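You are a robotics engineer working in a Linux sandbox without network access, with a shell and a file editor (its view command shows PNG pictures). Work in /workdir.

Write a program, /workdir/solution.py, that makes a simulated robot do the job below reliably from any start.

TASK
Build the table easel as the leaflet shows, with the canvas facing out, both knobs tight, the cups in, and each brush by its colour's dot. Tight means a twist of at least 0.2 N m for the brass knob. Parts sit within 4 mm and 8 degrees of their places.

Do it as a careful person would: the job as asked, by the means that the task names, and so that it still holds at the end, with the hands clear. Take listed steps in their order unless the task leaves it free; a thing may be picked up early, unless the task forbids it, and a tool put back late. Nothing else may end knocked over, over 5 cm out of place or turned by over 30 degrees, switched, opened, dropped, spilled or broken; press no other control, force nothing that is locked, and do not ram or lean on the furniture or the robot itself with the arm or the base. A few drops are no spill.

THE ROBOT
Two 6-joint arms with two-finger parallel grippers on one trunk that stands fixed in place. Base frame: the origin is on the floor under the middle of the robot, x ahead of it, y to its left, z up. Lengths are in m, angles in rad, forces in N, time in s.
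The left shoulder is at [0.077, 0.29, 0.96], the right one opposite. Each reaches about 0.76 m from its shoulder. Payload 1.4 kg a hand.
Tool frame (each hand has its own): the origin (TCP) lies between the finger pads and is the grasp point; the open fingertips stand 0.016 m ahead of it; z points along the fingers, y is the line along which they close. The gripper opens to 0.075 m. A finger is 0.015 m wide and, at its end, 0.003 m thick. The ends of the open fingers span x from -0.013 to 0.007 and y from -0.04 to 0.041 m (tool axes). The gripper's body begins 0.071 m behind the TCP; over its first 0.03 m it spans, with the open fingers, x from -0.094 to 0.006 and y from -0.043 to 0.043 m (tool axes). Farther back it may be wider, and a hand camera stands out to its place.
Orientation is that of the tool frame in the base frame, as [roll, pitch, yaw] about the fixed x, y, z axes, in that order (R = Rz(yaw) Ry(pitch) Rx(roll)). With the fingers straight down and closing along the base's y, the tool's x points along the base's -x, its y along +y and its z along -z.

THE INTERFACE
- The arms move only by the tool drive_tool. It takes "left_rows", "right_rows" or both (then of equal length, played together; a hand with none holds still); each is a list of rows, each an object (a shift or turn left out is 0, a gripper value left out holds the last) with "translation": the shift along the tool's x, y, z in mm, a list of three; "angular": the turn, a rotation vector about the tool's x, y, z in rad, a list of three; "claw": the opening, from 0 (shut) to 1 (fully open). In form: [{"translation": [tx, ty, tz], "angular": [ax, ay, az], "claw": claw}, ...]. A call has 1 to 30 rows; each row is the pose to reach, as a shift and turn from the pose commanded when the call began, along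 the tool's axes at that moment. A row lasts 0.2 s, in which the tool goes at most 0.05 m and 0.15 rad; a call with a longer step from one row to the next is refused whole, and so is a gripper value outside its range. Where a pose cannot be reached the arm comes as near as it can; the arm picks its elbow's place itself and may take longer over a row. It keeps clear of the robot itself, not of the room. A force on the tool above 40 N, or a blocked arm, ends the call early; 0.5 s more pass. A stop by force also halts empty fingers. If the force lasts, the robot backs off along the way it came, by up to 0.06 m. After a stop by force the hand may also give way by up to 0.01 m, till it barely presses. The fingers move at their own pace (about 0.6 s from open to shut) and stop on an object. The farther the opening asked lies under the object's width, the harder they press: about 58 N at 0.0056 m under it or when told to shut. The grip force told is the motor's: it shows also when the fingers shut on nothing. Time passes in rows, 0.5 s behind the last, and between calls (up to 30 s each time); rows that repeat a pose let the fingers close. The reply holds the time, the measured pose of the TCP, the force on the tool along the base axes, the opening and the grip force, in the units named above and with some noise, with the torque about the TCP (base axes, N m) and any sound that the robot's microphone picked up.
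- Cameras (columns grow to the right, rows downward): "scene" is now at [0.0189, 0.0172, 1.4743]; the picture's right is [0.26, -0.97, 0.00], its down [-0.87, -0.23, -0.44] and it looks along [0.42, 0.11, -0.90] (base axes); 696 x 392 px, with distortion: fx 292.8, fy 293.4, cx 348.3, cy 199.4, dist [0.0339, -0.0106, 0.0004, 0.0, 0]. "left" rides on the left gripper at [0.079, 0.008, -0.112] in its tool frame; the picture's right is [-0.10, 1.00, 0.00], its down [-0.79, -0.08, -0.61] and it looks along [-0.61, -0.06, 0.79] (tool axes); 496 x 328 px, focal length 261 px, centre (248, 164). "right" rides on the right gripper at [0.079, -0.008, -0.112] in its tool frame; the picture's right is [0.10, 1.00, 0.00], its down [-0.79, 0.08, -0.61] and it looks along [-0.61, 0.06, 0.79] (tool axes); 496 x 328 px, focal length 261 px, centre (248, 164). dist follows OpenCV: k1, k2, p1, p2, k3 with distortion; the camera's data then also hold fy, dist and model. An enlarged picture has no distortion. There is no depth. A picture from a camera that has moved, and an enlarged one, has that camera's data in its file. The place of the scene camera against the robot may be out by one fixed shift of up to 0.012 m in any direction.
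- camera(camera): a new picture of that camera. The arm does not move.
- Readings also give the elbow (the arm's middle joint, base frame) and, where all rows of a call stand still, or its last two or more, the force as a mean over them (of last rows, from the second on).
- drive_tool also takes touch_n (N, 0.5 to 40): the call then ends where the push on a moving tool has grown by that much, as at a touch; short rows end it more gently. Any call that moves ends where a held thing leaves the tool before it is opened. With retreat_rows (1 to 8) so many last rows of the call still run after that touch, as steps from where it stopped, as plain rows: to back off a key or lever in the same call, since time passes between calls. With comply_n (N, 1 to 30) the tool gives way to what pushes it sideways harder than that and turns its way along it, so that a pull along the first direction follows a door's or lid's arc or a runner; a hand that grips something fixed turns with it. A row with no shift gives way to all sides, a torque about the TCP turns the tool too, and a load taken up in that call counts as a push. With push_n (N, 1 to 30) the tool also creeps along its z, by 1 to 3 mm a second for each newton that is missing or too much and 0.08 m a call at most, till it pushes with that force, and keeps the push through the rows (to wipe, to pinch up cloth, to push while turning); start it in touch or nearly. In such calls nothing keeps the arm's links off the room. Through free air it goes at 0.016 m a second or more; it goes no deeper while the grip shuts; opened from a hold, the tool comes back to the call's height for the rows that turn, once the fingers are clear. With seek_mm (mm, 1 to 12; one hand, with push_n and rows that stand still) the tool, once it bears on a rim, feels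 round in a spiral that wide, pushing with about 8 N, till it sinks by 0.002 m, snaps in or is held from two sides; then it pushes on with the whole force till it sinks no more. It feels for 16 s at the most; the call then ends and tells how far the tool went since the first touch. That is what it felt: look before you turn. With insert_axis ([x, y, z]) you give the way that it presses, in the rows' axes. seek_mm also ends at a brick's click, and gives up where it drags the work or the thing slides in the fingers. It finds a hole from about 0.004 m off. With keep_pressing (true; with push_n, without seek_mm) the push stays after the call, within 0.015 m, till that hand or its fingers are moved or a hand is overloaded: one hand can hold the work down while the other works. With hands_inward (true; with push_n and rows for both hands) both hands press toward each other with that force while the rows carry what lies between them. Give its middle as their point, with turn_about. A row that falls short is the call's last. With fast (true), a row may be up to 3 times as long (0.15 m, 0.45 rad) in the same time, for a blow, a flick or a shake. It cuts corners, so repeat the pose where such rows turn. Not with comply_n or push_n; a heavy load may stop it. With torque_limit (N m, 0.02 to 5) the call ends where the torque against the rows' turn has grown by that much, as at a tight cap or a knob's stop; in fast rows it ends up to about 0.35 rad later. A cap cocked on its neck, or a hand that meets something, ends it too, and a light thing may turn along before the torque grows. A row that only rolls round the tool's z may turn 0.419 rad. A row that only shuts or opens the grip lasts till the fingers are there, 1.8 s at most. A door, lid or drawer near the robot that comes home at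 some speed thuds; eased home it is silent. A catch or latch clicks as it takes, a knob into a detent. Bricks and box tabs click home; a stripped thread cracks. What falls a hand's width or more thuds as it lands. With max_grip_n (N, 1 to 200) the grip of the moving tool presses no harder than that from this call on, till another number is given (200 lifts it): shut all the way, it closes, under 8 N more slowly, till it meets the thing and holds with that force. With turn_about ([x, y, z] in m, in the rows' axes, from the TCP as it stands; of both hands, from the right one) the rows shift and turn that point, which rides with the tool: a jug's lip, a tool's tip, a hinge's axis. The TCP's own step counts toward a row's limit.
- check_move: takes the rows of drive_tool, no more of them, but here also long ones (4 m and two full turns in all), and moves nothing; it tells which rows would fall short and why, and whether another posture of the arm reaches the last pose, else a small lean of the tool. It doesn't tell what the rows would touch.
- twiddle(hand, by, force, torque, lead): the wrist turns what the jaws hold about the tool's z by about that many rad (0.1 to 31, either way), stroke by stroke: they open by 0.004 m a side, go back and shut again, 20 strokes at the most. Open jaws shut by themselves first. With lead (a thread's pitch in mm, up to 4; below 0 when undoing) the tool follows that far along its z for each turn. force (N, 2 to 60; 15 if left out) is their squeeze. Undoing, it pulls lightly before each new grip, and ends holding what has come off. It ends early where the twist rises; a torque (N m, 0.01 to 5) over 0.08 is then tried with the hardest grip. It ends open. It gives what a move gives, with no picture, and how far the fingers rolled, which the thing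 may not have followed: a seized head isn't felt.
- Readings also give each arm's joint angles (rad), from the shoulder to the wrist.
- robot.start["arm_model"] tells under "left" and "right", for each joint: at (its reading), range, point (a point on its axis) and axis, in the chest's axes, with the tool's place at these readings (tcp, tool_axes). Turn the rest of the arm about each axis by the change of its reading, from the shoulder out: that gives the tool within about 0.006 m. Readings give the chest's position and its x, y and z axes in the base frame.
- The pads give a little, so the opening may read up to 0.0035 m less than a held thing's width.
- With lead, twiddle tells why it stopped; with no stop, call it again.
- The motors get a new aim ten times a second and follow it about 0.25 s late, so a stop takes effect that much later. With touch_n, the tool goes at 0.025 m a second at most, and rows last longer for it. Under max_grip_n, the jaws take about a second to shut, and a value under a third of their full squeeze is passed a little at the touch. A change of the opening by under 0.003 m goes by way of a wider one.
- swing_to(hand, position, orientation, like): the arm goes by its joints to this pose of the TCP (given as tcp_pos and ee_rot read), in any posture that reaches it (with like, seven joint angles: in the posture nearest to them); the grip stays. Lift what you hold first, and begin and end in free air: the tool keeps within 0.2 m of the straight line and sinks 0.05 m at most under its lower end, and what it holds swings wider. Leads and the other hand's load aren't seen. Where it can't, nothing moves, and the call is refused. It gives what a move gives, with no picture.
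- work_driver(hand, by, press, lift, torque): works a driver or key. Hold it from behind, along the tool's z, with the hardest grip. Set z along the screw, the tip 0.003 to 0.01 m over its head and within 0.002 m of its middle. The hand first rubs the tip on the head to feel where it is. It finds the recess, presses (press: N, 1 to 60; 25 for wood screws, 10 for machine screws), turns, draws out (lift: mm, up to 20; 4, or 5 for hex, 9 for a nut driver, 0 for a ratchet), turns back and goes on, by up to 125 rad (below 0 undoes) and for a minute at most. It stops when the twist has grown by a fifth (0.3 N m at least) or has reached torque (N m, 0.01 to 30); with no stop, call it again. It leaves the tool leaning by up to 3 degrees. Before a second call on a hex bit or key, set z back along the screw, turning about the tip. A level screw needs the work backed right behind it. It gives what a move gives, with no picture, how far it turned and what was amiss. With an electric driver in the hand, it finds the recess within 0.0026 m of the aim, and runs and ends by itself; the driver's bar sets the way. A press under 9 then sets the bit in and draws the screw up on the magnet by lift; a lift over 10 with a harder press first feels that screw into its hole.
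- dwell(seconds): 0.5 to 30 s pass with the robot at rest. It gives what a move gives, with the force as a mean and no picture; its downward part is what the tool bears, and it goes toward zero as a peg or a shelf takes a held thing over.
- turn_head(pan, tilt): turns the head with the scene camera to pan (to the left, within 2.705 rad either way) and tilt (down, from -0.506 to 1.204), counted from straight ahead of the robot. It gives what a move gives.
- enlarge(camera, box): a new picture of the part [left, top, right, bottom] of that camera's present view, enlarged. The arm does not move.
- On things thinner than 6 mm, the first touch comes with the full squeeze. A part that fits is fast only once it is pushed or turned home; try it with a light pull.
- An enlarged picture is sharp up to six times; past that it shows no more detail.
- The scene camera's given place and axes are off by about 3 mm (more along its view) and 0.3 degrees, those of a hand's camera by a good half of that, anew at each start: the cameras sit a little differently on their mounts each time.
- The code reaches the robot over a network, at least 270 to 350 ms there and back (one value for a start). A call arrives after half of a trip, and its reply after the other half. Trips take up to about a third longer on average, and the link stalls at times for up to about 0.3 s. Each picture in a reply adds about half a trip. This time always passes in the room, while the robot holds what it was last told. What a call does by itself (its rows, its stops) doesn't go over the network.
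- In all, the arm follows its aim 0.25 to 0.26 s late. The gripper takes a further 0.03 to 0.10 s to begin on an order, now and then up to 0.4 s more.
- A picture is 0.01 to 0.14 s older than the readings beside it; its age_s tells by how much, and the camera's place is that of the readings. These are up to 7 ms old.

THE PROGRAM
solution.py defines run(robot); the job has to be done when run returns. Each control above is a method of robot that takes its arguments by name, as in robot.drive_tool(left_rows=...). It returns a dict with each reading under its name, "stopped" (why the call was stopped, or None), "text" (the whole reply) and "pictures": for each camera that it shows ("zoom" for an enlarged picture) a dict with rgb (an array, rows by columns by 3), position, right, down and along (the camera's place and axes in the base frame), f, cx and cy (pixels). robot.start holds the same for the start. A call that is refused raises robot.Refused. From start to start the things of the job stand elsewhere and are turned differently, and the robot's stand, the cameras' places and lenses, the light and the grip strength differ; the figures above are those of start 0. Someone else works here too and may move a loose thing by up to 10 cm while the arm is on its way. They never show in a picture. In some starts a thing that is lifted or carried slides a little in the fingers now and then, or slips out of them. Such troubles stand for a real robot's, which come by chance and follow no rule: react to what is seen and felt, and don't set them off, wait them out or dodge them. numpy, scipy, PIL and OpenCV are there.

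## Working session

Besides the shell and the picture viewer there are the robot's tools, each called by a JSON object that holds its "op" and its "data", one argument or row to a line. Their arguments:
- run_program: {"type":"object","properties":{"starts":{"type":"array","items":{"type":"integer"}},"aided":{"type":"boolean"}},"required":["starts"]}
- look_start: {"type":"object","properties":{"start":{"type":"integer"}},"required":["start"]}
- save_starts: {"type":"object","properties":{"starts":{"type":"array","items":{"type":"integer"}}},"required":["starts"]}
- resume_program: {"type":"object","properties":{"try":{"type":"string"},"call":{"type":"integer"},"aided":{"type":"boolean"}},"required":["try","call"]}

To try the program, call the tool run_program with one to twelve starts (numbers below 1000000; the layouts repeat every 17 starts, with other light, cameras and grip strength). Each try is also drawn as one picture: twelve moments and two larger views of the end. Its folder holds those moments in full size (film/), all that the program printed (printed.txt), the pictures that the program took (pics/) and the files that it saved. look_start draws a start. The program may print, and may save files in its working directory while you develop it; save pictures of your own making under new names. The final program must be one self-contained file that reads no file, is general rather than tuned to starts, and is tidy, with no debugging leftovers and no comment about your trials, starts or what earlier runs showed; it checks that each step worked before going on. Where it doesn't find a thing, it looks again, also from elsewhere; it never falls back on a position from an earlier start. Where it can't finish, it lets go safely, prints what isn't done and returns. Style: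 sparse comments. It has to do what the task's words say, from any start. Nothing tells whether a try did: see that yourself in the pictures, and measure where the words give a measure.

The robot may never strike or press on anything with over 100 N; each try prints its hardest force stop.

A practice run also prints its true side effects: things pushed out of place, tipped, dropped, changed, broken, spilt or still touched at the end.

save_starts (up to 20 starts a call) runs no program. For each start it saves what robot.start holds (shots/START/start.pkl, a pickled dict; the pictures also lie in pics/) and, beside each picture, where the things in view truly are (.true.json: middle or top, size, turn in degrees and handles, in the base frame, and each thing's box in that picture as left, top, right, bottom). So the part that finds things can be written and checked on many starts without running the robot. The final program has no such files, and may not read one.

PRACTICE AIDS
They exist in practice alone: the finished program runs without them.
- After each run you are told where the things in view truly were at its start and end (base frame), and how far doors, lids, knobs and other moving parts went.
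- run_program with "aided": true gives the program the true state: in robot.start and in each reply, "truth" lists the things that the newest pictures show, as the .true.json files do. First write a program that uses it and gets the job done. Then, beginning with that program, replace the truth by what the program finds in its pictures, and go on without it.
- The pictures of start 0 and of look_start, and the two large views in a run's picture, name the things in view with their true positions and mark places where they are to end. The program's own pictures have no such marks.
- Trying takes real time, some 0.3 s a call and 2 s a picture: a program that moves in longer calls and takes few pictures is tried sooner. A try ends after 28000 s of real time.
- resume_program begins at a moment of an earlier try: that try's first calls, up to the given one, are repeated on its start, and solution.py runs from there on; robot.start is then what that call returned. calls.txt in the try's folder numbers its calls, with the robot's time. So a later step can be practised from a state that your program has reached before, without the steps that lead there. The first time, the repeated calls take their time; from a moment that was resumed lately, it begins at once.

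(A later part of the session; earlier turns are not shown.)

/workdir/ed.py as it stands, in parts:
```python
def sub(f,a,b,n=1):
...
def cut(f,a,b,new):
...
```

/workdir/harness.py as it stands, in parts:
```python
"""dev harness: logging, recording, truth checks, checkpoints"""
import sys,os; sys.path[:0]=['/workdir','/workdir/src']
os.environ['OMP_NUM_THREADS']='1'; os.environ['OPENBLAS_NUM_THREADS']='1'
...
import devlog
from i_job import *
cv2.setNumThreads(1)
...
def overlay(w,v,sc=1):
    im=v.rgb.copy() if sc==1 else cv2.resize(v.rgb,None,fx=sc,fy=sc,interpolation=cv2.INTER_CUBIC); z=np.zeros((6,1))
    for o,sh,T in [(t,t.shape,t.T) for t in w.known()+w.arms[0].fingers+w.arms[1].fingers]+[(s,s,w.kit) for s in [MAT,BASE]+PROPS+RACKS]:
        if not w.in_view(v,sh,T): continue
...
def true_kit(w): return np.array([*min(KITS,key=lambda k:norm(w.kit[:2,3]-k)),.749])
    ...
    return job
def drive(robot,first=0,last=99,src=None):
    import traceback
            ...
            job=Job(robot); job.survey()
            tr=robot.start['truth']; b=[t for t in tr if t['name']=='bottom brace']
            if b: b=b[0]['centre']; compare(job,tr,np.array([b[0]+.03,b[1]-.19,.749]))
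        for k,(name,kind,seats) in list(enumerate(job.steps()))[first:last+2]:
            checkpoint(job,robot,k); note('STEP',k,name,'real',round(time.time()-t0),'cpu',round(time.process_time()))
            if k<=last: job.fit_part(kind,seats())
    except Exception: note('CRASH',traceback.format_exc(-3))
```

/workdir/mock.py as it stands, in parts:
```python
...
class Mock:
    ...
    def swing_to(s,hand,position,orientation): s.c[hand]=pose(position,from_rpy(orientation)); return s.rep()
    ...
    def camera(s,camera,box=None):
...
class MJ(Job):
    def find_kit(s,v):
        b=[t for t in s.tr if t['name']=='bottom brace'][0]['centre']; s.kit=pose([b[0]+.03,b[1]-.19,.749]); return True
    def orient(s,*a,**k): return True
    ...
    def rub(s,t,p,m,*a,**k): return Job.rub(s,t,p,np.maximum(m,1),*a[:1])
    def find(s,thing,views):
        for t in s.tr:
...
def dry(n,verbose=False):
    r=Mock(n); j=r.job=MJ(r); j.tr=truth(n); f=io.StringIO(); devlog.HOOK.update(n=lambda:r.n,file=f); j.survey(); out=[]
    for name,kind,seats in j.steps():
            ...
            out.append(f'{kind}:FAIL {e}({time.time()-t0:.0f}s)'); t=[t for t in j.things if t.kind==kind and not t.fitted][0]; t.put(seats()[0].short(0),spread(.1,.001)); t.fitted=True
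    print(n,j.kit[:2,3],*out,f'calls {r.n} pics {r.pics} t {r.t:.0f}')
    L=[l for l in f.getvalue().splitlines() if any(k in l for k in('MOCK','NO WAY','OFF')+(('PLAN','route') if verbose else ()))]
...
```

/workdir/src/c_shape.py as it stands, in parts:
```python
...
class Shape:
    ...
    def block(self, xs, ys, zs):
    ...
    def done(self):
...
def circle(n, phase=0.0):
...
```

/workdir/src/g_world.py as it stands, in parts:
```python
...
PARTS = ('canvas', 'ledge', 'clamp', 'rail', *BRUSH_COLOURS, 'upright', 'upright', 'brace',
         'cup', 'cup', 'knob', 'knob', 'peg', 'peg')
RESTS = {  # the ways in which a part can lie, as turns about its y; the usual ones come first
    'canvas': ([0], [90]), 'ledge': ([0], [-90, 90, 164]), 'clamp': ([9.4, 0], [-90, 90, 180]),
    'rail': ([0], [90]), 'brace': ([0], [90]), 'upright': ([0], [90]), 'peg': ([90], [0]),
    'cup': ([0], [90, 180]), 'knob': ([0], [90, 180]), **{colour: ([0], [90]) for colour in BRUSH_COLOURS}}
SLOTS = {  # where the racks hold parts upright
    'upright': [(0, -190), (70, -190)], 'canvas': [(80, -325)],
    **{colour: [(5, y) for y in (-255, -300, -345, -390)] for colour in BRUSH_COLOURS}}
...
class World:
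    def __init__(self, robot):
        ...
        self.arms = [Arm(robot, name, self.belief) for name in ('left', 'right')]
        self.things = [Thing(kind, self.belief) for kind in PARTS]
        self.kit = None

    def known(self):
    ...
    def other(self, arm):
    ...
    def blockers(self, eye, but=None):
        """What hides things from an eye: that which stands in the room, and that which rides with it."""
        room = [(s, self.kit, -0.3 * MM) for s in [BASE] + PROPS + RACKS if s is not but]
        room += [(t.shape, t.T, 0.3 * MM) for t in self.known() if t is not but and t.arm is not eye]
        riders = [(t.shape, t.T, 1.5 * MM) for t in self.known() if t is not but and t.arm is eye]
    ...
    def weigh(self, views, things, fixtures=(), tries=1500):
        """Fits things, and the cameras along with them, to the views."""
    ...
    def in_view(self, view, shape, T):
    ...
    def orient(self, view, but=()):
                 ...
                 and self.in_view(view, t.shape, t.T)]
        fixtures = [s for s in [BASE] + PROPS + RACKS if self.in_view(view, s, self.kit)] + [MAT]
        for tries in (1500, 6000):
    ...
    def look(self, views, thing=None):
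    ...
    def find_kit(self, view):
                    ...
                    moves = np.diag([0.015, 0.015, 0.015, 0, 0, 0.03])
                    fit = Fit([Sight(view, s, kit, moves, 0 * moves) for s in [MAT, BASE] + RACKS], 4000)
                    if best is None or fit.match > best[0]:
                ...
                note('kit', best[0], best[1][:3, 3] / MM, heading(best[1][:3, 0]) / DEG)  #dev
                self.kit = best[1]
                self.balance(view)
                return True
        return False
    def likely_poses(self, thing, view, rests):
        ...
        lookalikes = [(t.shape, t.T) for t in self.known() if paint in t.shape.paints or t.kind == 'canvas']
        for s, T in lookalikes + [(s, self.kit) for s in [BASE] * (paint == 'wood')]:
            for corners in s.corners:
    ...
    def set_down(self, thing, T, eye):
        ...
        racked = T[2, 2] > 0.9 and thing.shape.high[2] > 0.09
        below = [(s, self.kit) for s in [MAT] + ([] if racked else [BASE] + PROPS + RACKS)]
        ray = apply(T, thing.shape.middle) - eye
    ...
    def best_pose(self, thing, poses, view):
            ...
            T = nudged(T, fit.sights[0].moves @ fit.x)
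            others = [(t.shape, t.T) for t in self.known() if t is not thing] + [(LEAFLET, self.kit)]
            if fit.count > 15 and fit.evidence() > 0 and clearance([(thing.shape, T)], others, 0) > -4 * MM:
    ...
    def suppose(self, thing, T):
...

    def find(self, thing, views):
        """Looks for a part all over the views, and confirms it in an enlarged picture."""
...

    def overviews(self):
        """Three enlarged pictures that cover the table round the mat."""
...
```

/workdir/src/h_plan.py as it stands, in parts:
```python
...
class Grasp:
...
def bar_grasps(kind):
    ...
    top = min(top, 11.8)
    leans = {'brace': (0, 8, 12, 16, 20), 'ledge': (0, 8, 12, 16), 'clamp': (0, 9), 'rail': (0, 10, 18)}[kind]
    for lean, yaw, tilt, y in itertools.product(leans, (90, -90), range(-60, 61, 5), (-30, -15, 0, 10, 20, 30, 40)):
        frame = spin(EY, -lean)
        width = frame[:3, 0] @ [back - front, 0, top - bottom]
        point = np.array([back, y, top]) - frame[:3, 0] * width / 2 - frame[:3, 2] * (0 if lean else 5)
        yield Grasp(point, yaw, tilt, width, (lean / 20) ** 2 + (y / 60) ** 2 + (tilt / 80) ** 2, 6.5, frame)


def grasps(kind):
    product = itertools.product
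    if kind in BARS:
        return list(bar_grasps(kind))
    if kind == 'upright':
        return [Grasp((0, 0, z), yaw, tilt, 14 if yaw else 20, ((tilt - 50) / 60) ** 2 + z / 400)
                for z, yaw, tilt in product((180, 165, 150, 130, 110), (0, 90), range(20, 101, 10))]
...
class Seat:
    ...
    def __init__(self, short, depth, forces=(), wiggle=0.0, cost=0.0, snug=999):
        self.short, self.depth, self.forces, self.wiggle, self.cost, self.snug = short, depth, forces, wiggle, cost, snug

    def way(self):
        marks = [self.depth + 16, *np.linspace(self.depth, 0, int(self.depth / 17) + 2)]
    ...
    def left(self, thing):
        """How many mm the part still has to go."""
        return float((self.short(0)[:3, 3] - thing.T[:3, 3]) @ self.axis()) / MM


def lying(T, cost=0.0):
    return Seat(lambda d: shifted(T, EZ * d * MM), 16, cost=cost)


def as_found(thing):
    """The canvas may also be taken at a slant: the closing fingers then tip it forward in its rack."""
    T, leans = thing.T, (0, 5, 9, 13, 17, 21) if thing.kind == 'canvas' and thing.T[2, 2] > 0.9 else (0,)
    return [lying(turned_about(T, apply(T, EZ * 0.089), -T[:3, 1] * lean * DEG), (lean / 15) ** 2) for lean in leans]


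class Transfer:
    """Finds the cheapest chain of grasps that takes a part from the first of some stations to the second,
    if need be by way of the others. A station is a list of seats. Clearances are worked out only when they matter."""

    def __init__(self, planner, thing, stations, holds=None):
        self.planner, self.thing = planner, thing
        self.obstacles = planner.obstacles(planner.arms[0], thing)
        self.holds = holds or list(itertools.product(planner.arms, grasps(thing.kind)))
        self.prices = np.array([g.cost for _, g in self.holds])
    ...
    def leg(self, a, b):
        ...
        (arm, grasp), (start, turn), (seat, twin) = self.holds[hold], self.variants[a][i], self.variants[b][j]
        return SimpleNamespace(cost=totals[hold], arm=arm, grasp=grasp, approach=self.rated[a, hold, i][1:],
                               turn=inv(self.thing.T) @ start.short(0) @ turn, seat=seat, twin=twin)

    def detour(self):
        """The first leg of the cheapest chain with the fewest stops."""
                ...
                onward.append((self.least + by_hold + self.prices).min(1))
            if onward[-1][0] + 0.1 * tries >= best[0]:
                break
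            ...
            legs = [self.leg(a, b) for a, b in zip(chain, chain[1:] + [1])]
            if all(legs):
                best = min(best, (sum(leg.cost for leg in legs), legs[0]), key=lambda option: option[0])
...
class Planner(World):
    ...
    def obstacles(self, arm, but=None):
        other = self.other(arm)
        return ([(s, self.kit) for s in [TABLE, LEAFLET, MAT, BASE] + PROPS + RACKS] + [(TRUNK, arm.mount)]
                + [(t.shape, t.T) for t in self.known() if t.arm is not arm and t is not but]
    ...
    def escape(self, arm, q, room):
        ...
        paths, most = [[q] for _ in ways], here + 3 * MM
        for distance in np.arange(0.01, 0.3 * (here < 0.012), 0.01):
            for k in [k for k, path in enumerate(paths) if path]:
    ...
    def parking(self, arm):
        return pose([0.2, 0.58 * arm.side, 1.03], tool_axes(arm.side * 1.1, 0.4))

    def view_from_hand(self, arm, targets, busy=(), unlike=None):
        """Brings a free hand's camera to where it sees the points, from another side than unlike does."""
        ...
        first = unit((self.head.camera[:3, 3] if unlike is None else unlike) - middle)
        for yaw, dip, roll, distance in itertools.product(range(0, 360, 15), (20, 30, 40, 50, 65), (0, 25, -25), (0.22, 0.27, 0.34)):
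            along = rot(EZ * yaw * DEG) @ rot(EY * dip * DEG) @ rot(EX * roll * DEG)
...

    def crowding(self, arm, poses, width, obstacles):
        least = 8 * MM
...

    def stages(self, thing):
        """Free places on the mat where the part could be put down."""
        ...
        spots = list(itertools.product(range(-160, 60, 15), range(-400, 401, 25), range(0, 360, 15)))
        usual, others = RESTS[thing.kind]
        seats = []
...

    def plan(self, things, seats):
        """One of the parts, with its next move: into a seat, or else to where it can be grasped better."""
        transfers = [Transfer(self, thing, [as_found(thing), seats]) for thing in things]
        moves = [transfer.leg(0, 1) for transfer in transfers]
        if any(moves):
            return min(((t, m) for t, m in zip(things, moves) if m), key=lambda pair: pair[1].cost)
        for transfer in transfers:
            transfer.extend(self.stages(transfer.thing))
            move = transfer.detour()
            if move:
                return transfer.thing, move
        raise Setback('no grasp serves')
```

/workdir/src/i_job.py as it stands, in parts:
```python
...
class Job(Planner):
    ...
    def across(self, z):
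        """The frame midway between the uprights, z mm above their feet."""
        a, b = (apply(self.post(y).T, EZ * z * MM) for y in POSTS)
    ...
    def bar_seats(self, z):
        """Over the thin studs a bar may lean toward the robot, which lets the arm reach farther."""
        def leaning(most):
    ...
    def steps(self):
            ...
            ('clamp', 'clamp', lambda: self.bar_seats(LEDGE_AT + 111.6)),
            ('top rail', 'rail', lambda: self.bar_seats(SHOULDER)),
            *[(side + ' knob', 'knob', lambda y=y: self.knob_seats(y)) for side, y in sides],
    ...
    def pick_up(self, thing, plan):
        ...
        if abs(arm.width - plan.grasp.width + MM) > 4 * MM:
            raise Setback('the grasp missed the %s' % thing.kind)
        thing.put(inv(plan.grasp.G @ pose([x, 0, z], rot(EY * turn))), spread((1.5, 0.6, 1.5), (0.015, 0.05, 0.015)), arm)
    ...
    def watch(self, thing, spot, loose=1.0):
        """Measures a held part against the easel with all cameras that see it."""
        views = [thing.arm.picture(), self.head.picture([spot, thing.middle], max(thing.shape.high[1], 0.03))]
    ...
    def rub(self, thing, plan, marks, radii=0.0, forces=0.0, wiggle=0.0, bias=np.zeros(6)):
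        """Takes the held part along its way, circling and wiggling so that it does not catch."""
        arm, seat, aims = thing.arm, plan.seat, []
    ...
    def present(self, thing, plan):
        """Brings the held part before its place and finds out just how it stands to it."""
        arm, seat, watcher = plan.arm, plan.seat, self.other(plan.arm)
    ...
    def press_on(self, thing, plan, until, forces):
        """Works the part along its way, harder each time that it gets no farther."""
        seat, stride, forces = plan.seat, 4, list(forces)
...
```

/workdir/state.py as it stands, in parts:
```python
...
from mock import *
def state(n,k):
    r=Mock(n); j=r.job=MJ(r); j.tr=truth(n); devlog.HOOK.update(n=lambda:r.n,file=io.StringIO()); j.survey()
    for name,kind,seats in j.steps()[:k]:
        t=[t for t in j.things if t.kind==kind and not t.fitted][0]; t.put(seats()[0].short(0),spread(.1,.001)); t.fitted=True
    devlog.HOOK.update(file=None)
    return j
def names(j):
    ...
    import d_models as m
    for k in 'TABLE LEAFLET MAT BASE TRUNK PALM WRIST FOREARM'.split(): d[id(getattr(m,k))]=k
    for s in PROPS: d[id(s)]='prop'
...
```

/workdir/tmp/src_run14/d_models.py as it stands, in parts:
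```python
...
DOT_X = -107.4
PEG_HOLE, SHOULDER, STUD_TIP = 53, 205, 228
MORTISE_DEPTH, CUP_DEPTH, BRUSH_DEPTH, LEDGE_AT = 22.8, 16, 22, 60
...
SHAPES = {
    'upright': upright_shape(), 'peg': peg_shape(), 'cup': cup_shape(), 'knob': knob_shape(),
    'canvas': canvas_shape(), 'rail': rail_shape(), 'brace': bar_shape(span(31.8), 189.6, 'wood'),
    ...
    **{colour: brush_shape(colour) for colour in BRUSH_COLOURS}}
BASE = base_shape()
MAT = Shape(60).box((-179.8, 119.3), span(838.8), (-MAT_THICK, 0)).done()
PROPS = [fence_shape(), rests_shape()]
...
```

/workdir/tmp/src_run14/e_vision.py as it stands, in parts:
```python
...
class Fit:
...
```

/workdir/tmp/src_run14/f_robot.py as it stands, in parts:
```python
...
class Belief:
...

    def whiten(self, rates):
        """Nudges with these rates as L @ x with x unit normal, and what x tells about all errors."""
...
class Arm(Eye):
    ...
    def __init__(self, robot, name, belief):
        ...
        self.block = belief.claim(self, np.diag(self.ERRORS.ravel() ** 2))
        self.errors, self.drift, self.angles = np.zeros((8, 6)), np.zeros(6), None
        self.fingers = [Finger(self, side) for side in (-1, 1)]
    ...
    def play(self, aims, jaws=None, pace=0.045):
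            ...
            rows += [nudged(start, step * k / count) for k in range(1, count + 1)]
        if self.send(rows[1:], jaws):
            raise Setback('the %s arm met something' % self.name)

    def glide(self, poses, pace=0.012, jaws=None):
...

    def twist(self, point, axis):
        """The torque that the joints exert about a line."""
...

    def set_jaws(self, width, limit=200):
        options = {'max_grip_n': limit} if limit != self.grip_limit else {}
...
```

```bash
cd /workdir && cat > tmp/e2.py <<'EOF'
import sys; sys.path.insert(0,'/workdir')
from ed import *
# --- models
sub('d',"    'upright': upright_shape(),","    'base': base_shape(), 'upright': upright_shape(),")
sub('d',"BASE = base_shape()\n","")
sub('d',"PEG_HOLE, SHOULDER, STUD_TIP = 53, 205, 228","PEG_HOLE, SHOULDER, RAIL_TOP, THREAD, STUD_TIP = 53, 205, 214.8, 5.8, 228")
# --- robot
sub('f','''    def whiten(self, rates):''','''    def jolt(self, members, centre, cov):
        """Adds the doubt from one rigid move of several (block, place) about a centre."""
        rates = sum(self.rates(block, lever(place - centre).T) for block, place in members)
        self.cov += rates.T @ cov @ rates

    def whiten(self, rates):''')
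cut('f','    def twist(self','    def set_jaws','''    def rest(self):
        self.read(self.robot.dwell(seconds=0.5))

''')
# --- world
sub('g',"""        self.things = [Thing(kind, self.belief) for kind in PARTS]
        self.kit = None
""","""        self.things = [Thing(kind, self.belief) for kind in ('base', *PARTS)]
        self.base, self.kit = self.things[0], None
        self.base.fitted = True
""")
sub('g',"for s in [BASE] + PROPS + RACKS if s is not but]","for s in PROPS + RACKS if s is not but]")
sub('g',"[(t.shape, t.T, 0.3 * MM) for t in self.known() if t is not but and t.arm is not eye]","[(t.shape, t.T, (-0.3 if t is self.base else 0.3) * MM) for t in self.known() if t is not but and t.arm is not eye]")
sub('g',"[s for s in [BASE] + PROPS + RACKS if self.in_view","[s for s in PROPS + RACKS if self.in_view")
sub('g',"for s in [MAT, BASE] + RACKS], 4000)","for s in [MAT, self.base.shape] + RACKS], 4000)")
sub('g',"""                self.kit = best[1]
""","""                self.kit = best[1]
                self.base.put(self.kit, spread((0.3, 0.3, 0.05), (0, 0, 0.002)))
""")
sub('g',"for s, T in lookalikes + [(s, self.kit) for s in [BASE] * (paint == 'wood')]:","for s, T in lookalikes:")
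sub('g',"below = [(s, self.kit) for s in [MAT] + ([] if racked else [BASE] + PROPS + RACKS)]","below = [(s, self.kit) for s in [MAT] + ([] if racked else [self.base.shape] + PROPS + RACKS)]")
sub('g',"others = [(t.shape, t.T) for t in self.known() if t is not thing] + [(LEAFLET, self.kit)]","others = [(t.shape, t.T) for t in self.known()[1:] if t is not thing] + [(LEAFLET, self.kit)]")
cut('g','    def find(self','    def overviews','''    def confirm(self, thing, eye):
        close = eye.picture(apply(thing.T, thing.shape.points))
        seen = self.follow(thing, [close])
        keep_view(self, close)  #dev
        return seen

    def find_at(self, thing, views, poses):
        """Looks for a part at some given poses, as in its rack."""
        taken, fits = [t.middle for t in self.known() if t is not thing], []
        for T in poses:
            thing.put(T, spread(1, 0.015))
            shown = [v for v in views if self.in_view(v, thing.shape, T)]
            if shown and all(norm(thing.middle - middle) > 0.012 for middle in taken):
                fit = self.weigh(shown, [thing], tries=300)
                if fit.count > 15 and fit.match > 0.5 and fit.colour() > 0.5:
                    fits.append((fit.evidence(), T))
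        for _, T in sorted(fits, key=lambda f: -f[0])[:2]:
            thing.put(T, spread(1, 0.015))
            if self.confirm(thing, views[0].eye):
                return True
        thing.forget()
        return False

    def find(self, thing, views, hints=()):
        """Looks for a part all over the views, and confirms it in an enlarged picture."""
        if self.find_at(thing, views, [self.kit @ at_mm(*slot) for slot in SLOTS.get(thing.kind, ())] + list(hints)):
            return True
        for rests in RESTS[thing.kind]:
            for view in views:
                poses = self.best_pose(thing, self.likely_poses(thing, view, rests), view)
                for _ in range(2):
                    if not poses:
                        break
                    middle = apply(poses[0], thing.shape.middle)
                    close = view.eye.picture(apply(poses[0], thing.shape.points))
                    here = [norm(apply(T, thing.shape.middle) - middle) < 0.02 for T in poses]
                    for T in self.best_pose(thing, itertools.compress(poses, here), close)[:1]:
                        self.suppose(thing, T)
                        if self.follow(thing, [close]):
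                            keep_view(self, close)  #dev
                            return True
                    thing.place = None
                    poses = [T for T, done in zip(poses, here) if not done]
        return False

    def keep_up(self):
        """Looks from above whether board, easel or loose parts have moved. Gives the parts that are gone."""
        robot = [(self.head.block, self.head.camera[:3, 3])] + [(arm.mount_block, arm.chain.shoulder) for arm in self.arms]
        easel = [(t.block, t.T[:3, 3]) for t in self.known() if t.fitted]
        view = self.head.picture(apply(self.kit, [*MAT.points, (0, 0, 0.25)]), 0.02)
        for members, seen in ((robot, lambda: self.orient(view, self.things)), (easel, lambda: self.follow(self.base, [view]))):
            for shift in (0.4, 6, 30):
                self.belief.jolt(members, self.kit[:3, 3], spread((shift, shift, 0), (0, 0, shift / 300)))
                if seen() is not False:
                    break
        for thing in self.known()[1:]:
            thing.blur(spread(0.15, 0.003))
        self.look([view])
        gone = []
        for thing in self.known():
            if not thing.fitted and self.in_view(view, thing.shape, thing.T):
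                fit = self.weigh([view], [thing], tries=0)
                if fit.count > 8 and (fit.match < 0.5 or fit.colour() < 0.4):
                    note('suspect', thing.kind, fit.count, fit.match, fit.colour())  #dev
                    thing.blur(spread(2, 0.04))
                    if self.confirm(thing, self.head) is False:
                        thing.forget()
                        gone.append(thing)
        return gone

''')
sub('f',"        self.errors, self.drift, self.angles =","        self.mount_block = slice(self.block.start + 36, self.block.start + 42)\n        self.errors, self.drift, self.angles =")
# --- planner
sub('h',"[TABLE, LEAFLET, MAT, BASE] + PROPS","[TABLE, LEAFLET, MAT] + PROPS")
sub('h',"return pose([0.2, 0.58 * arm.side, 1.03],","return arm.mount @ pose([0.2, 0.58 * arm.side, 1.03],")
cut('h',"    leans = {'brace'","def grasps",'''    leans = {'brace': (0, 8, 12, 16, 20), 'ledge': (0, 8, 12, 16), 'clamp': (0, 9), 'rail': (0, 10, 18)}[kind]
    spots = (-30, -15, 0, 10, 20, 30, 40) + (87,) * (kind == 'brace')
    for lean, yaw, tilt, y, shallow in itertools.product(leans, (90, -90), range(-60, 61, 5), spots, (0, 3.3)):
        frame = spin(EY, -lean)
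        width = frame[:3, 0] @ [back - front, 0, top - bottom]
        point = np.array([back, y, top]) - frame[:3, 0] * width / 2 + frame[:3, 2] * (shallow - 5 * (lean == 0))
        cost = (lean / 20) ** 2 + min(y / 60, 1) ** 2 + (tilt / 80) ** 2 + shallow / (2.5 if lean else 6)
        yield Grasp(point, yaw, tilt, width, cost, 6.5, frame)


''')
sub('h',"    if kind == 'upright':\n","""    if kind == 'base':
        return [Grasp((-92.7, 0, 20), yaw, tilt, 44, (tilt / 80) ** 2, 7) for yaw, tilt in product((90, -90), range(0, 46, 5))]
    if kind == 'upright':
""")
cut('h',"    def detour(self","            if onward[-1][0] + 0.1",'''    def detour(self, limit):
        """The first leg of the cheapest chain with the fewest stops, none of whose legs costs over the limit."""
        best = (2 * limit, None)
        for tries in range(60 * (len(self.least) > 2)):
            onward = [(self.least + self.least[1] + self.prices).min(1)]
            while len(onward) < (5 if onward[-1][0] == np.inf else 2):
                by_hold = (self.least[2:] + onward[-1][2:, None]).min(0)
                onward.append((self.least + by_hold + self.prices).min(1))
''')
sub('h',"            if all(legs):","            if all(leg and leg.cost < limit for leg in legs):")
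cut('h',"    def plan(self",None,'''    def plan(self, things, seats):
        """The next move of one of the parts: into a seat, or else to where it can be grasped better."""
        transfers = [Transfer(self, thing, [as_found(thing), seats]) for thing in things]
        best = min(filter(None, (transfer.leg(0, 1) for transfer in transfers)), key=lambda leg: leg.cost, default=None)
        if best is None or best.cost > 5:
            for transfer in transfers:
                transfer.extend(self.stages(transfer.thing))
                first = transfer.detour(best.cost - 1 if best else np.inf)
                if first:
                    return first
        if best is None:
            raise Setback('no grasp serves')
        return best
''')
sub('h',"return SimpleNamespace(cost=totals[hold], arm=arm,","return SimpleNamespace(cost=totals[hold], thing=self.thing, arm=arm,")
sub('h',"    def __init__(self, planner, thing, stations, holds=None):","    def __init__(self, planner, thing, stations):")
sub('h',"self.holds = holds or list(","self.holds = list(")
sub('h',"        usual, others = RESTS[thing.kind]","        usual, others = RESTS.get(thing.kind, ([], []))")
sub('h','''        return float((self.short(0)[:3, 3] - thing.T[:3, 3]) @ self.axis()) / MM
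''','''        return float((self.short(0)[:3, 3] - thing.T[:3, 3]) @ self.axis()) / MM

    def twin(self, thing):
        """Of the turns that leave the part looking the same, the one that it has here."""
        return max(twins(thing.kind), key=lambda turn: ((self.short(0) @ turn)[:3, :3] * thing.T[:3, :3]).sum())

    def has(self, thing, left=3.0, aside=3.2, degrees=6.5):
        """Whether the part is in, with no more than so much left to go."""
        T = self.short(self.seat_left(thing)) @ self.twin(thing)
        turn = angle(T[:3, 2], thing.T[:3, 2]) if thing.kind in ROUND else norm(gap(thing.T, T)[3:])
        return -4 < self.left(thing) < left and norm(thing.T[:3, 3] - T[:3, 3]) < aside * MM and turn < degrees * DEG

    def engages(self, thing):
        return bool(self.forces) and self.has(thing, self.caught, 4.5, 15)
'''.replace('seat_left','left'))
sub('h',"short, depth, forces, wiggle, cost, snug\n","short, depth, forces, wiggle, cost, snug\n        self.caught = max(depth - 6.5, 3.2)\n")
EOF
python tmp/e2.py && git -C /workdir status >/dev/null 2>&1; mv src/i_job.py tmp/i_job_old.py; cat > src/i_hand.py <<'EOF'
from h_plan import *  #dev


# ---------------------------------------------------------------- handling a part

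class Handler(Planner):
    def approach(self, thing, arm, G, jaws, offset):
        """Brings the open fingers round a part, guided by the hand's camera."""
        self.park(self.other(arm))
        self.travel(arm, shifted(thing.T @ G, offset), jaws)
        for share in (1, 0.6, 0.6):
            if share < 1:
                arm.glide([shifted(thing.T @ G, offset * share)])
            before = inv(arm.H) @ thing.T @ G
            thing.blur(spread((1.5, 1.5, 0.3), (0.005, 0.005, 0.02)))
            seen = self.look([arm.picture()], thing)
            if not (seen or self.confirm(thing, self.head) or (seen is None and share < 1)):
                raise Setback('it is not where it was')
            if norm(gap(inv(arm.H) @ thing.T @ G, before)[:3]) < 2.5 * MM:
                break
        arm.reach([shifted(thing.T @ G, offset * share) for share in (0.6, 0.3, 0)])

    def seize(self, plan):
        thing, arm, G = plan.thing, plan.arm, plan.turn @ plan.grasp.G
        self.approach(thing, arm, G, *plan.approach)
        x, _, z, _, turn, _ = gap(inv(thing.T @ G) @ arm.H, np.eye(4))
        arm.set_jaws(0)
        note('gripped', arm.width / MM, plan.grasp.width / MM, arm.grip, arm.force)  #dev
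        if abs(arm.width - plan.grasp.width + MM) > (4 if thing.kind in BARS else 2) * MM:
            arm.set_jaws(plan.approach[0])
            arm.glide([shifted(arm.H, plan.approach[1])], 0.008)
            if not thing.fitted:
                thing.forget()
            raise Setback('the grasp missed')
        thing.put(inv(plan.grasp.G @ pose([x, 0, z], rot(EY * turn))), spread((1.5, 0.6, 1.5), (0.015, 0.05, 0.015)), arm)

    def lift(self, plan):
        arm, low = plan.arm, plan.arm.H
        high = shifted(low, EZ * 0.035)
        for _ in range(2):
            arm.glide([high], 0.006)
            note('  lift', gap(arm.H, high) / MM)  #dev
            if arm.H[2, 3] > high[2, 3] - 0.011:
                return
            arm.glide([nudged(low, np.append(rot(EZ * k)[0] * 3 + EZ * 3 * k, EZ * 30 * math.sin(k)) * MM) for k in range(14)])
        arm.glide([low], 0.006)
        self.let_go(plan)
        raise Setback('it is stuck')

    def watch(self, thing, spot, loose=1.0):
        """Measures a held part against the easel with all cameras that see it."""
        views = [thing.arm.picture(), self.head.picture([spot, thing.middle], max(thing.shape.high[1], 0.03))]
        if not self.other(thing.arm).parked:
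            views.append(self.other(thing.arm).picture(spot, 0.065))
        thing.blur(spread((0.3, 0.15, 0.3), (0.004, 0.008, 0.004)) * loose ** 2)
        if self.look(views, thing) is False:
            thing.blur(spread((6, 1, 6), (0.08, 0.2, 0.08)))
            if self.follow(thing, views, 5000) is False:
                raise Setback('it is not seen in the hand')

    def rub(self, plan, marks, radii=0.0, forces=0.0, wiggle=0.0, bias=np.zeros(6)):
        """Takes the held part along its way, circling and wiggling so that it does not catch."""
        thing, arm, seat, aims = plan.thing, plan.arm, plan.seat, []
        axes = swing(EZ, seat.axis())
        rows = np.column_stack(np.broadcast_arrays(marks, radii, forces, wiggle))
        for k, (d, radius, force, sway) in enumerate([*rows, rows[-1] * [1, 0, 1, 0]]):
            shift = axes @ rot(EZ * 1.1 * k)[:, 0] * radius * MM
            turn = axes @ [0.5 * math.sin(0.9 * k), 0.5 * math.cos(0.9 * k), math.sin(0.55 * k)] * sway * DEG
            T = nudged(seat.short(d) @ plan.twin, bias + np.append(shift, turn))
            aims.append(arm.command(T @ inv(thing.place), axes[:, 2] * force, T[:3, 3]))
        arm.play(aims, pace=0.02)
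        note('  rub', d, force, 'left', seat.left(thing), self.astray(plan) / MM, 'F', arm.force, 'lag', arm.lag / MM)  #dev
        return seat.left(thing)

    def astray(self, plan):
        return gap(plan.thing.T, plan.seat.short(plan.seat.left(plan.thing)) @ plan.twin)

    def relax(self, plan):
        self.rub(plan, [plan.seat.left(plan.thing)] * 2, bias=self.astray(plan))

    def tool(self, plan, d):
        return plan.seat.short(d) @ plan.twin @ inv(plan.thing.place)

    def present(self, plan):
        """Brings the held part before its place and finds out just how it stands to it."""
        thing, arm, seat, watcher = plan.thing, plan.arm, plan.seat, self.other(plan.arm)
        mouth, unlike = seat.short(seat.depth)[:3, 3], None
        self.look([arm.picture()], thing)
        self.travel(arm, self.tool(plan, seat.depth + 16))
        self.watch(thing, mouth, 3)
        for _ in range(2 if seat.forces else 0):
            rates = swing(EZ, seat.axis())[:, :2].T @ thing.rates()[:3]
            doubt = math.sqrt(np.linalg.eigvalsh(rates @ self.belief.cov @ rates.T).max())
            note('  doubt', doubt / MM)  #dev
            busy = arm.body(arm.joints(self.tool(plan, 0)), 0.04)
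            if doubt < (1.8 if thing.kind in BARS else 0.8) * MM or not self.view_from_hand(watcher, mouth, busy, unlike):
                break
            self.look([watcher.picture()], thing)
            self.look([watcher.picture(mouth, 0.065)], thing)
            unlike = watcher.camera[:3, 3]

    def press_on(self, plan, until, forces):
        """Works the part along its way, harder each time that it gets no farther."""
        seat, stride, forces = plan.seat, 4, list(forces)
        left = seat.left(plan.thing)
        while forces and left > until:
            guided = left < min(seat.depth - 7, seat.snug)
            count = max(12, int(stride / 2.5))
            marks = np.linspace(left - 1, max(left - stride, -3), count)
            bias = self.astray(plan) * guided * 0.7
            gain = left - self.rub(plan, marks, 1, np.linspace(0.3, 3, count).clip(0, 1) * forces[0], seat.wiggle, bias)
            left, stride = left - gain, np.clip(4 + 2 * gain, 4, 50)
            if gain < 1.5:
                forces.pop(0)
        return left

    def insert(self, plan):
        thing, arm, seat, pushes = plan.thing, plan.arm, plan.seat, 0
        for radius in (1.5, 2.5, 1.5, 4, 2.5, 1.5):
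            entered = seat.engages(thing)
            if not entered:
                arm.reach([self.tool(plan, seat.depth + 5)], 2 * MM)
                self.watch(thing, thing.T[:3, 3])
                note('  hover', seat.left(thing), self.astray(plan) / MM)  #dev
                self.rub(plan, np.linspace(seat.depth + 3, seat.depth - 5, 12), radius, np.linspace(-1, 1, 12).clip(0))
                entered = self.press_on(plan, seat.caught - 2.5, (2, 4)) < seat.caught
            if entered:
                self.press_on(plan, -3, np.array(seat.forces) + 2 * min(pushes, 2))
                pushes += 1
            self.relax(plan)
            arm.unsettle(6)
            self.watch(thing, thing.T[:3, 3], 2)
            note('  in?', entered, seat.left(thing), self.astray(plan) / MM)  #dev
            if seat.has(thing, 2.2, 4.5, 10):
                return
        raise Setback('it does not go in')

    def lower(self, plan):
        self.rub(plan, np.linspace(30, -1, 20), np.linspace(1.5, 0, 20), np.linspace(-2, 0.7, 20).clip(0))
        self.relax(plan)

    def back_off(self, arm, thing):
        _, jaws, offset = self.way_out(arm, arm.H, arm.width, self.obstacles(arm, thing), True)
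        arm.set_jaws(jaws)
        arm.glide([shifted(arm.H, offset)], 0.008)

    def let_go(self, plan):
        thing = plan.thing
        if plan.arm.width > 3 * MM:
            thing.put(thing.T, spread((1.2, 1.2, 2), 0.025), about=thing.T[:3, 3])
        else:
            thing.forget()
        self.back_off(plan.arm, thing)

    def move(self, plan):
        """Carries out a plan. After a setback the part is put back, if it is still in the hand."""
        thing, arm = plan.thing, plan.arm
        self.seize(plan)
        origin = lying(thing.T)
        try:
            if plan.seat.engages(thing):
                plan.twin = plan.seat.twin(thing)
            else:
                self.lift(plan)
                self.present(plan)
            (self.insert if plan.seat.forces else self.lower)(plan)
        except Setback:
            arm.rest()
            if arm.held and arm.width > 3 * MM and not plan.seat.engages(thing):
                plan.seat, plan.twin = origin, np.eye(4)
                self.present(plan)
                self.lower(plan)
            raise
        finally:
            if arm.held:
                self.let_go(plan)
        views = [arm.picture(), self.head.picture(apply(thing.T, thing.shape.points))]
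        if self.look(views, thing) is False:
            thing.blur(spread(5, 0.1))
            if not self.follow(thing, views, 5000):
                thing.forget()
                raise Setback('it did not stay')
        note('RESULT', thing.kind, gap(thing.T, plan.seat.short(0) @ plan.twin) / MM)  #dev

    def draw_board(self, distance):
        """Draws the board toward the robot by the base, which bears on its stops."""
        start, back = self.base.T, self.kit[:3, 0]
        seat = Seat(lambda d: shifted(start, back * (d - distance) * MM), distance, range(2, 16), snug=-9)
        plan = self.plan([self.base], [seat])
        self.seize(plan)
        try:
            self.press_on(plan, 4, seat.forces)
            self.relax(plan)
        finally:
            nearer = np.append(back * (distance - seat.left(self.base)) * MM, np.zeros(3))
            self.head.correct(nearer)
            for arm in self.arms:
                arm.correct(np.outer(np.arange(8) == 6, nearer))
            self.base.put(start, spread((0.6, 0.6, 0.05), (0, 0, 0.004)))
            self.back_off(plan.arm, self.base)

    def widest_sweep(self, knob):
        """The arm, its grasp and the headings (degrees, rising) through which it can turn a knob."""
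        options = []
        for arm, tilt in itertools.product(self.arms, range(30, 66, 5)):
            G, obstacles = Grasp((0, 0, 9.5), 0, tilt, 25.8, dip=6.5).G, self.obstacles(arm, knob)

            def free(yaw):
                q = arm.joints(knob.T @ spin(EZ, yaw) @ G)
                return arm.slack(q) > 0.08 and self.room(arm, q, 0.038, obstacles, 0.002) > -MM

            for ok, run in itertools.groupby(range(-147, 148, 7), free):
                yaws = sorted(sorted(run, key=lambda yaw: abs(yaw + 20 * arm.side))[:20])
                far = norm(knob.T[:3, 3] - arm.chain.shoulder)
                options += [(abs(tilt - 45) / 4 - len(yaws) + 10 * far, arm, G, yaws)] * (ok and len(yaws) > 5)
        if not options:
            raise Setback('it cannot be turned')
        return min(options, key=lambda option: option[0])[1:]

    def tighten(self, knob, post):
        """Screws a knob down in strokes. The grip is such that the fingers slip at about twice the twist asked for."""
        def height():
            return apply(inv(post.T), knob.T[:3, 3])[2] / MM - RAIL_TOP

        def square_up(sunk=0.0):
            R = swing(EZ, post.T[:3, 2]) @ self.kit[:3, :3]
            knob.put(pose(knob.T[:3, 3] - R[:, 2] * sunk * MM, R), spread(0.5, 0.01))

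        def tools(yaws):
            return [knob.T @ spin(EZ, yaw) @ G for yaw in yaws]

        square_up()
        arm, G, yaws = self.widest_sweep(knob)
        now, firm, grip = yaws[len(yaws) // 2], 0, 33
        note('SWEEP', arm.name, G[:3, 2] * 10, yaws[0], yaws[-1])  #dev
        self.approach(knob, arm, spin(EZ, now) @ G, 0.04, unit(EZ - tools([now])[0][:3, 2]) * 0.04)
        try:
            for stroke in range(int(360 * (THREAD + 6) / np.ptp(yaws))):
                arm.reach(tools([yaw for yaw in yaws if yaw >= now]), 2 * MM)
                arm.set_jaws(0, grip)
                held, twist, now = abs(arm.width - 0.025) < 2 * MM, 0.0, yaws[-1]
                if held:
                    aims = [arm.command(H, -1.2 * EZ, knob.T[:3, 3]) for H in tools(yaws[::-1] + yaws[:1] * 3)]
                    stopped = arm.send(aims, torque_limit=0.4)
                    twist = 0.4 if stopped and 'torque' in stopped else arm.torque[2]
                    now = min(yaws, key=lambda yaw: norm(gap(arm.H, tools([yaw])[0])[3:]))
                    square_up(np.clip(height(), 0, (yaws[-1] - now) / 360))
                note(' stroke', stroke, held, 'now', now, 'twist', twist, 'T', arm.torque * 10, 'w', arm.width / MM, arm.grip, 'height', height())  #dev
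                arm.set_jaws(0.038, grip)
                if twist > 0.15 or stroke % 3 == 2 or not held:
                    knob.blur(spread(0.5 if held else 3, 0.01))
                    if self.look([arm.picture()], knob) is False and self.confirm(knob, self.head) is False:
                        raise Setback('it is not seen on its stud')
                    square_up()
                firm = firm + 1 if twist > 0.29 and height() < 1.8 else 0
                if firm == 2:
                    return
                if 0.15 < twist < 0.32:
                    grip += 6
            raise Setback('it does not come tight')
        finally:
            arm.set_jaws(0.04)
            arm.glide([shifted(arm.H, EZ * 0.035)], 0.008)
EOF
cat > src/j_job.py <<'EOF'
from i_hand import *  #dev


# ---------------------------------------------------------------- the job

class Job(Handler):
    def survey(self):
        for arm in self.arms:
            arm.swing_to(self.parking(arm))
            arm.parked = True
        for pan, tilt in ((0.1, 1.0), (0.5, 0.9), (-0.4, 0.9), (0.0, 0.7)):
            if self.find_kit(self.head.turn(pan, tilt)):
                break
        else:
            raise Setback('the board with the base was not found')
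        views = self.overviews()
        for thing in self.things[1:]:
            self.find(thing, views[1::-1] + views[2:] if thing.kind in BARS else views)
        self.brush_holes = self.read_dots()
        for arm in self.arms:
            for x, y, z, yaw, tilt in ((-0.2, 0.3, 0.25, 0.0, 0.15), (-0.17, 0.38, 0.16, -0.5, 0.35)):
                place = apply(self.kit, [x, y * arm.side, z])
                place[0] = max(place[0], 0.24)
                self.travel(arm, pose(place, tool_axes(yaw * arm.side, tilt)), OPENING)
                view = arm.picture()
                fit = self.weigh([view], arm.fingers)
                self.belief.learn(fit)
                note('fingers', fit.count, fit.match, arm.errors[7] / MM)  #dev
                self.look([view])
            self.park(arm)

    def read_dots(self):
        """For each colour, the hole that has its dot."""
        dots = apply(self.base.T, np.array([(DOT_X, y, BASE_TOP) for _, y in BRUSH_HOLES]) * MM)
        view = self.head.picture(dots)
        self.orient(view)
        rgb = np.median(view.rgb[view.pixels(view.project(dots[:, None] + circle(12) * 2 * MM))], axis=1) * self.head.gains
        hues = cv2.cvtColor(rgb[None].astype(np.float32), cv2.COLOR_RGB2HSV)[0, :, 0]
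        order = min(itertools.permutations(BRUSH_COLOURS),
                    key=lambda colours: norm(wrap((hues - [np.mean(PAINTS[c][0]) for c in colours]) * DEG)))
        note('dots', hues, order)  #dev
        return dict(zip(order, BRUSH_HOLES))

    def seek(self, things, hints=(), needed=False):
        """Looks for parts from above; for a needed one also with the hands' cameras, all round the board."""
        for arm in self.arms:
            self.park(arm)
        views = self.overviews()
        if any([self.find(thing, views, hints) for thing in things]) or not needed:
            return
        for x, y in itertools.product((-0.12, 0.06), (-0.12, 0.12, -0.3, 0.3, -0.5, 0.5)):
            arm = self.arms[y < 0]
            self.park(self.other(arm))
            if self.view_from_hand(arm, apply(self.kit, [x, y, 0.03]), distances=(0.3, 0.36), dips=(45, 55, 65, 80)):
                view = arm.picture()
                self.look([view])
                if any(self.find(thing, [view], hints) for thing in things):
                    return
        raise Setback('it was not found')

    # Where the parts belong

    def nearest(self, kind, y):
        fitted = [t for t in self.things if t.kind == kind and t.fitted]
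        return min(fitted, key=lambda t: norm(t.T[:3, 3] - apply(self.base.T, EY * y * MM)))

    def across(self, z):
        """The frame midway between the uprights, z mm above their feet."""
        a, b = (apply(self.nearest('upright', y).T, EZ * z * MM) for y in POSTS)
        return pose((a + b) / 2, rot(EZ * (heading(a - b) - math.pi / 2)))

    def hole_seats(self, x, y, depth):
        return [Seat(lambda d: self.base.T @ at_mm(x, y, BASE_TOP - depth + d), depth, (3, 6, 9), 2.5)]

    def peg_seats(self, y):
        def short(d):
            T = self.nearest('upright', y).T
            T = T @ spin(EZ, 180 * (T[:3, 0] @ self.kit[:3, 0] < 0))
            return T @ at_mm(-7 - d, 0, PEG_HOLE) @ spin(EY, 90)
        return [Seat(short, 28, (3, 5), 2.5)]

    def bar_seats(self, z):
        """Over the thin studs a bar may lean toward the robot, which lets the arm reach farther."""
        def leaning(most):
            def short(d):
                lean = np.interp(z + d, (175, 195, 212), (0, min(most, 5), most)) * np.clip(d / 15, 0, 1)
                return self.across(z + d + 6) @ spin(EY, -lean) @ at_mm(z=-6)
            return Seat(short, STUD_TIP - z, (1, 2, 4), 1.0, most / 15, 183 - z)
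        return [leaning(most) for most in (0, 8, 15)]

    def canvas_seats(self):
        def leaning(most):
            def short(d):
                return self.across(LEDGE_AT + 11.8 + d) @ at_mm(-14.8) @ spin(EY, -np.interp(d, (0, 12), (most / 3, most)))
            return Seat(short, 11.8, (1,), 0.5, most / 10, -9)
        return [leaning(most) for most in (3, 7, 11)]

    def knob_seats(self, y):
        start = RAIL_TOP + THREAD
        return [Seat(lambda d: self.nearest('upright', y).T @ at_mm(z=start + d), STUD_TIP - start, (1,), 1.0)]

    # The steps

    def steps(self):
        """The leaflet's steps, each a name and an action that tells whether the step is done."""
        def fit(name, kind, seats, *where):
            return name, lambda: self.fit(kind, seats(*where))

        def tighten(y):
            self.keep_up()
            self.tighten(self.nearest('knob', y), self.nearest('upright', y))
            return True

        sides = list(zip(('left ', 'right '), POSTS, CUP_HOLES))
        return [
            ('board within reach', self.bring_near),
            *[fit(side + 'upright', 'upright', self.hole_seats, 0, y, MORTISE_DEPTH) for side, y, _ in sides],
            fit('brace', 'brace', self.bar_seats, MORTISE_DEPTH),
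            *[fit(side + 'peg', 'peg', self.peg_seats, y) for side, y, _ in sides],
            fit('ledge', 'ledge', self.bar_seats, LEDGE_AT),
            fit('canvas', 'canvas', self.canvas_seats),
            fit('clamp', 'clamp', self.bar_seats, LEDGE_AT + 111.6),
            fit('top rail', 'rail', self.bar_seats, SHOULDER),
            *[step for side, y, _ in sides for step in (
                fit(side + 'knob', 'knob', self.knob_seats, y), (side + 'knob tight', lambda y=y: tighten(y)))],
            *[fit(side + 'cup', 'cup', self.hole_seats, *hole, CUP_DEPTH) for side, _, hole in sides],
            *[fit(colour + ' brush', colour, lambda c: self.hole_seats(*self.brush_holes[c], BRUSH_DEPTH), colour)
              for colour in BRUSH_COLOURS]]

    def bring_near(self):
        distance = np.mean([(inv(arm.mount) @ self.kit)[0, 3] for arm in self.arms])
        note('distance', distance / MM)  #dev
        if distance > 0.548:
            self.draw_board(min(43, (distance - 0.52) / MM))
        return True

    def fit(self, kind, seats):
        """Makes one move with a part of that kind. True once one is home."""
        def loose():
            return [t for t in self.known() if t.kind == kind and not t.fitted]

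        gone = self.keep_up()
        if gone and loose():
            self.seek(gone)
        missing = [t for t in self.things if t.kind == kind and t.place is None]
        if missing:
            self.seek(missing, [seats[0].short(d) for d in np.arange(0, seats[0].depth, 4)], not loose())
        if not any(seats[0].has(thing) for thing in loose()):
            plan = self.plan([t for t in loose() if seats[0].engages(t)] or loose(), seats)
            note('PLAN', plan.arm.name, plan.cost, plan.grasp.G[:3, 3] / MM, 'z', (plan.seat.short(0) @ plan.twin @ plan.grasp.G)[:3, 2] * 10, 'jaws', plan.approach[0] / MM, 'seat', plan.seat.cost, '' if plan.seat.forces else 'STAGE')  #dev
            self.move(plan)
        for thing in loose():
            if seats[0].has(thing):
                thing.fitted = True
                return True
        return False

    def carry_out(self, name, action):
        for _ in range(8):
            try:
                if action():
                    return True
            except (Setback, self.robot.Refused) as trouble:
                print('%s: %s' % (name, trouble))
                note('SETBACK', name, trouble)  #dev
        return False

    def withdraw(self):
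        for arm in self.arms:
            self.carry_out('hands clear', lambda: self.park(arm) or True)


def run(robot):
    job = Job(robot)
    steps = job.steps()
    try:
        job.survey()
        while steps and job.carry_out(*steps[0]):
            steps.pop(0)
        job.withdraw()
    except (Setback, robot.Refused) as trouble:
        print(trouble)
    print('Not done: ' + ', '.join(name for name, _ in steps) if steps else 'The easel is built.')
EOF
cat > tmp/e3.py <<'EOF'
import sys; sys.path.insert(0,'/workdir')
from ed import *
cut('h','    def crowding(self','    def stages','''    def crowding(self, arm, poses, width, obstacles, forced=False):
        least = 8 * MM
        for q in arm.joints(np.array(poses)):
            least = self.room(arm, q, width, obstacles, least)
            if least < 0.5 * MM and not forced:
                return np.inf
        return 1.5 * (1 - least / (8 * MM)) ** 2

    def way_out(self, arm, H, width, obstacles, forced=False):
        """The cost, opening and offset with which the open hand best comes to or leaves a pose."""
        best, back = (np.inf, None, None), -H[:3, 2]
        for extra, cost in ((16, 0.0), (10, 0.15), (6, 0.5)):
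            jaws = min(width + extra * MM, OPENING)
            here = self.crowding(arm, [H], jaws, obstacles, forced)
            for k, way in enumerate((back, unit(back + EZ), EZ)):
                poses = np.array([shifted(H, way * d) for d in (0, 0.012, 0.025, 0.04)])
                total = cost + 0.05 * k + min(self.strain(arm, poses), 3 if forced else np.inf)
                if total + here < best[0]:
                    later = self.crowding(arm, poses[1:], jaws, obstacles, forced)
                    total += max(here, later) + 0.3 * later
                    best = min(best, (total, jaws, way * 0.04), key=lambda option: option[0])
        return best

''')
sub('h',"def view_from_hand(self, arm, targets, busy=(), unlike=None):","def view_from_hand(self, arm, targets, busy=(), unlike=None, distances=(0.22, 0.27, 0.34), dips=(20, 30, 40, 50, 65)):")
sub('h',"(20, 30, 40, 50, 65), (0, 25, -25), (0.22, 0.27, 0.34)):","dips, (0, 25, -25), distances):")
sub('f',"""        if self.send(rows[1:], jaws):
            raise Setback('the %s arm met something' % self.name)
""","""        stopped = self.send(rows[1:], jaws)
        if stopped or (self.held and self.width < 3 * MM):
            raise Setback(stopped or 'it slipped from the fingers')
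""")
H='/workdir/harness.py'
sub(H,'from i_job import *','from j_job import *'); sub(H,'[MAT,BASE]','[MAT]')
sub(H,"""        for k,(name,kind,seats) in list(enumerate(job.steps()))[first:last+2]:""","""        for k,(name,action) in list(enumerate(job.steps()))[first:last+2]:""")
sub(H,"            if k<=last: job.fit_part(kind,seats())","            if k<=last and not job.carry_out(name,action): note('GAVE UP',name); break\n        if last==99: job.withdraw(); final(job)")
sub(H,"def drive(","""def final(job):
    job.keep_up(); r=job.robot.enlarge(camera='scene',box=[int(v) for v in np.clip(np.concatenate([f(job.head.whole.project(apply(job.kit,[(-.12,.15,0),(-.12,-.15,0),(0,.15,.27),(0,-.15,.27)])),axis=0) for f in(np.min,np.max)]),0,[696,392]*2)])
    note('FINAL',*[f"{t['name']}{devlog.fmt((np.array(t['centre'])-true_kit(job))/MM)}{t['tilt']}" for t in r.get('truth') or []])
def drive(""")
sub(H,"tr=robot.start['truth'];","tr=robot.start.get('truth') or [];")
M='/workdir/mock.py'
cut(M,"        b=[t for t in s.tr if t['name']=='bottom brace'][0]","    def find(s,thing","""        b=[t for t in s.tr if t['name']=='bottom brace'][0]['centre']; s.kit=pose([b[0]+.03,b[1]-.19,.749]); s.base.put(s.kit,spread(.1,.001)); return True
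    def orient(s,*a,**k): return True
    def keep_up(s): s.head.picture(); return []
    def read_dots(s): return dict(zip(BRUSH_COLOURS,BRUSH_HOLES))
    def follow(s,t,*a,**k):
        p=getattr(s,'last',None)
        if p and t is p.thing and not t.arm and not t.fitted and norm(t.T[:3,3]-p.seat.short(0)[:3,3])<.02: t.place=p.seat.short(0)@p.twin
        s.belief.cov*=0
        return True
    def seize(s,p): s.robot.w=p.grasp.width; s.last=None; r=Job.seize(s,p); s.last=p; s.out.append(f"{p.thing.kind[:3]}:{p.arm.name[0]}{p.cost:.1f}{'' if p.seat.forces else '>'}"); return r
    def rub(s,p,m,*a,**k): return Job.rub(s,p,np.maximum(m,1),*a[:1])
    def widest_sweep(s,k): r=Job.widest_sweep(s,k); s.robot.w=.025; s.knob=k; s.out.append(f'turn:{r[0].name[0]}{r[2][0]}..{r[2][-1]}/{angle(r[1][:3,2],-EZ)/DEG:.0f}'); s.robot.r[r[0].name+'_torque']=[0,0,.33]; return r
""")
sub(M,"def find(s,thing,views):","def find(s,thing,views,hints=()):")
cut(M,"j.survey(); out=[]","    print(n,","""j.survey(); out=j.out=[]
    for name,action in j.steps():
        t0=time.time()
        try:
            for _ in range(4):
                if action(): break
            else: raise Setback('loop')
            if time.time()-t0>12: out.append(f'({time.time()-t0:.0f}s)')
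        except Setback as e:
            out.append(f'{name}:FAIL {e}({time.time()-t0:.0f}s)')
            if verbose: traceback.print_exc()
            break
    else: j.withdraw()
""")
S='/workdir/state.py'
cut(S,"    for name,kind,seats in j.steps()[:k]:","    devlog.HOOK.update(file=None)","""    j.out=[]
    for i in range(1,k):
        kind,seats=step(j,i)
        if kind: t=[t for t in j.things if t.kind==kind and not t.fitted][0]; t.put(seats[0].short(0),spread(.1,.001)); t.fitted=True
""")
sub(S,"def state(","""def step(j,i):
    name,a=j.steps()[i]
    if 'tight' in name: return None,None
    j.fit=lambda *x:x; r=a(); del j.fit; return r
def state("""); sub(S,' MAT BASE ',' MAT ')
EOF
python tmp/e3.py; (python mock.py 0 1 2 & python mock.py 3 5 6; wait) 2>&1 | cut -c1-420
```

```text
3 [0.47 0.05] upr:r1.4 left upright:FAIL it does not go in(1s) calls 75 pics 27 t 144
5 [0.47 0.  ] upr:r1.3 left upright:FAIL it does not go in(1s) calls 75 pics 27 t 146
6 [0.37 0.15] upr:l1.3 left upright:FAIL it does not go in(1s) calls 77 pics 27 t 151
0 [0.52 0.1 ] upr:l1.5 left upright:FAIL it does not go in(1s) calls 75 pics 27 t 147
1 [0.42 0.  ] upr:r1.3 left upright:FAIL it does not go in(1s) calls 75 pics 27 t 146
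2 [0.57 0.  ] bas:l1.3 upr:r1.5 left upright:FAIL it does not go in(1s) calls 89 pics 28 t 182
```

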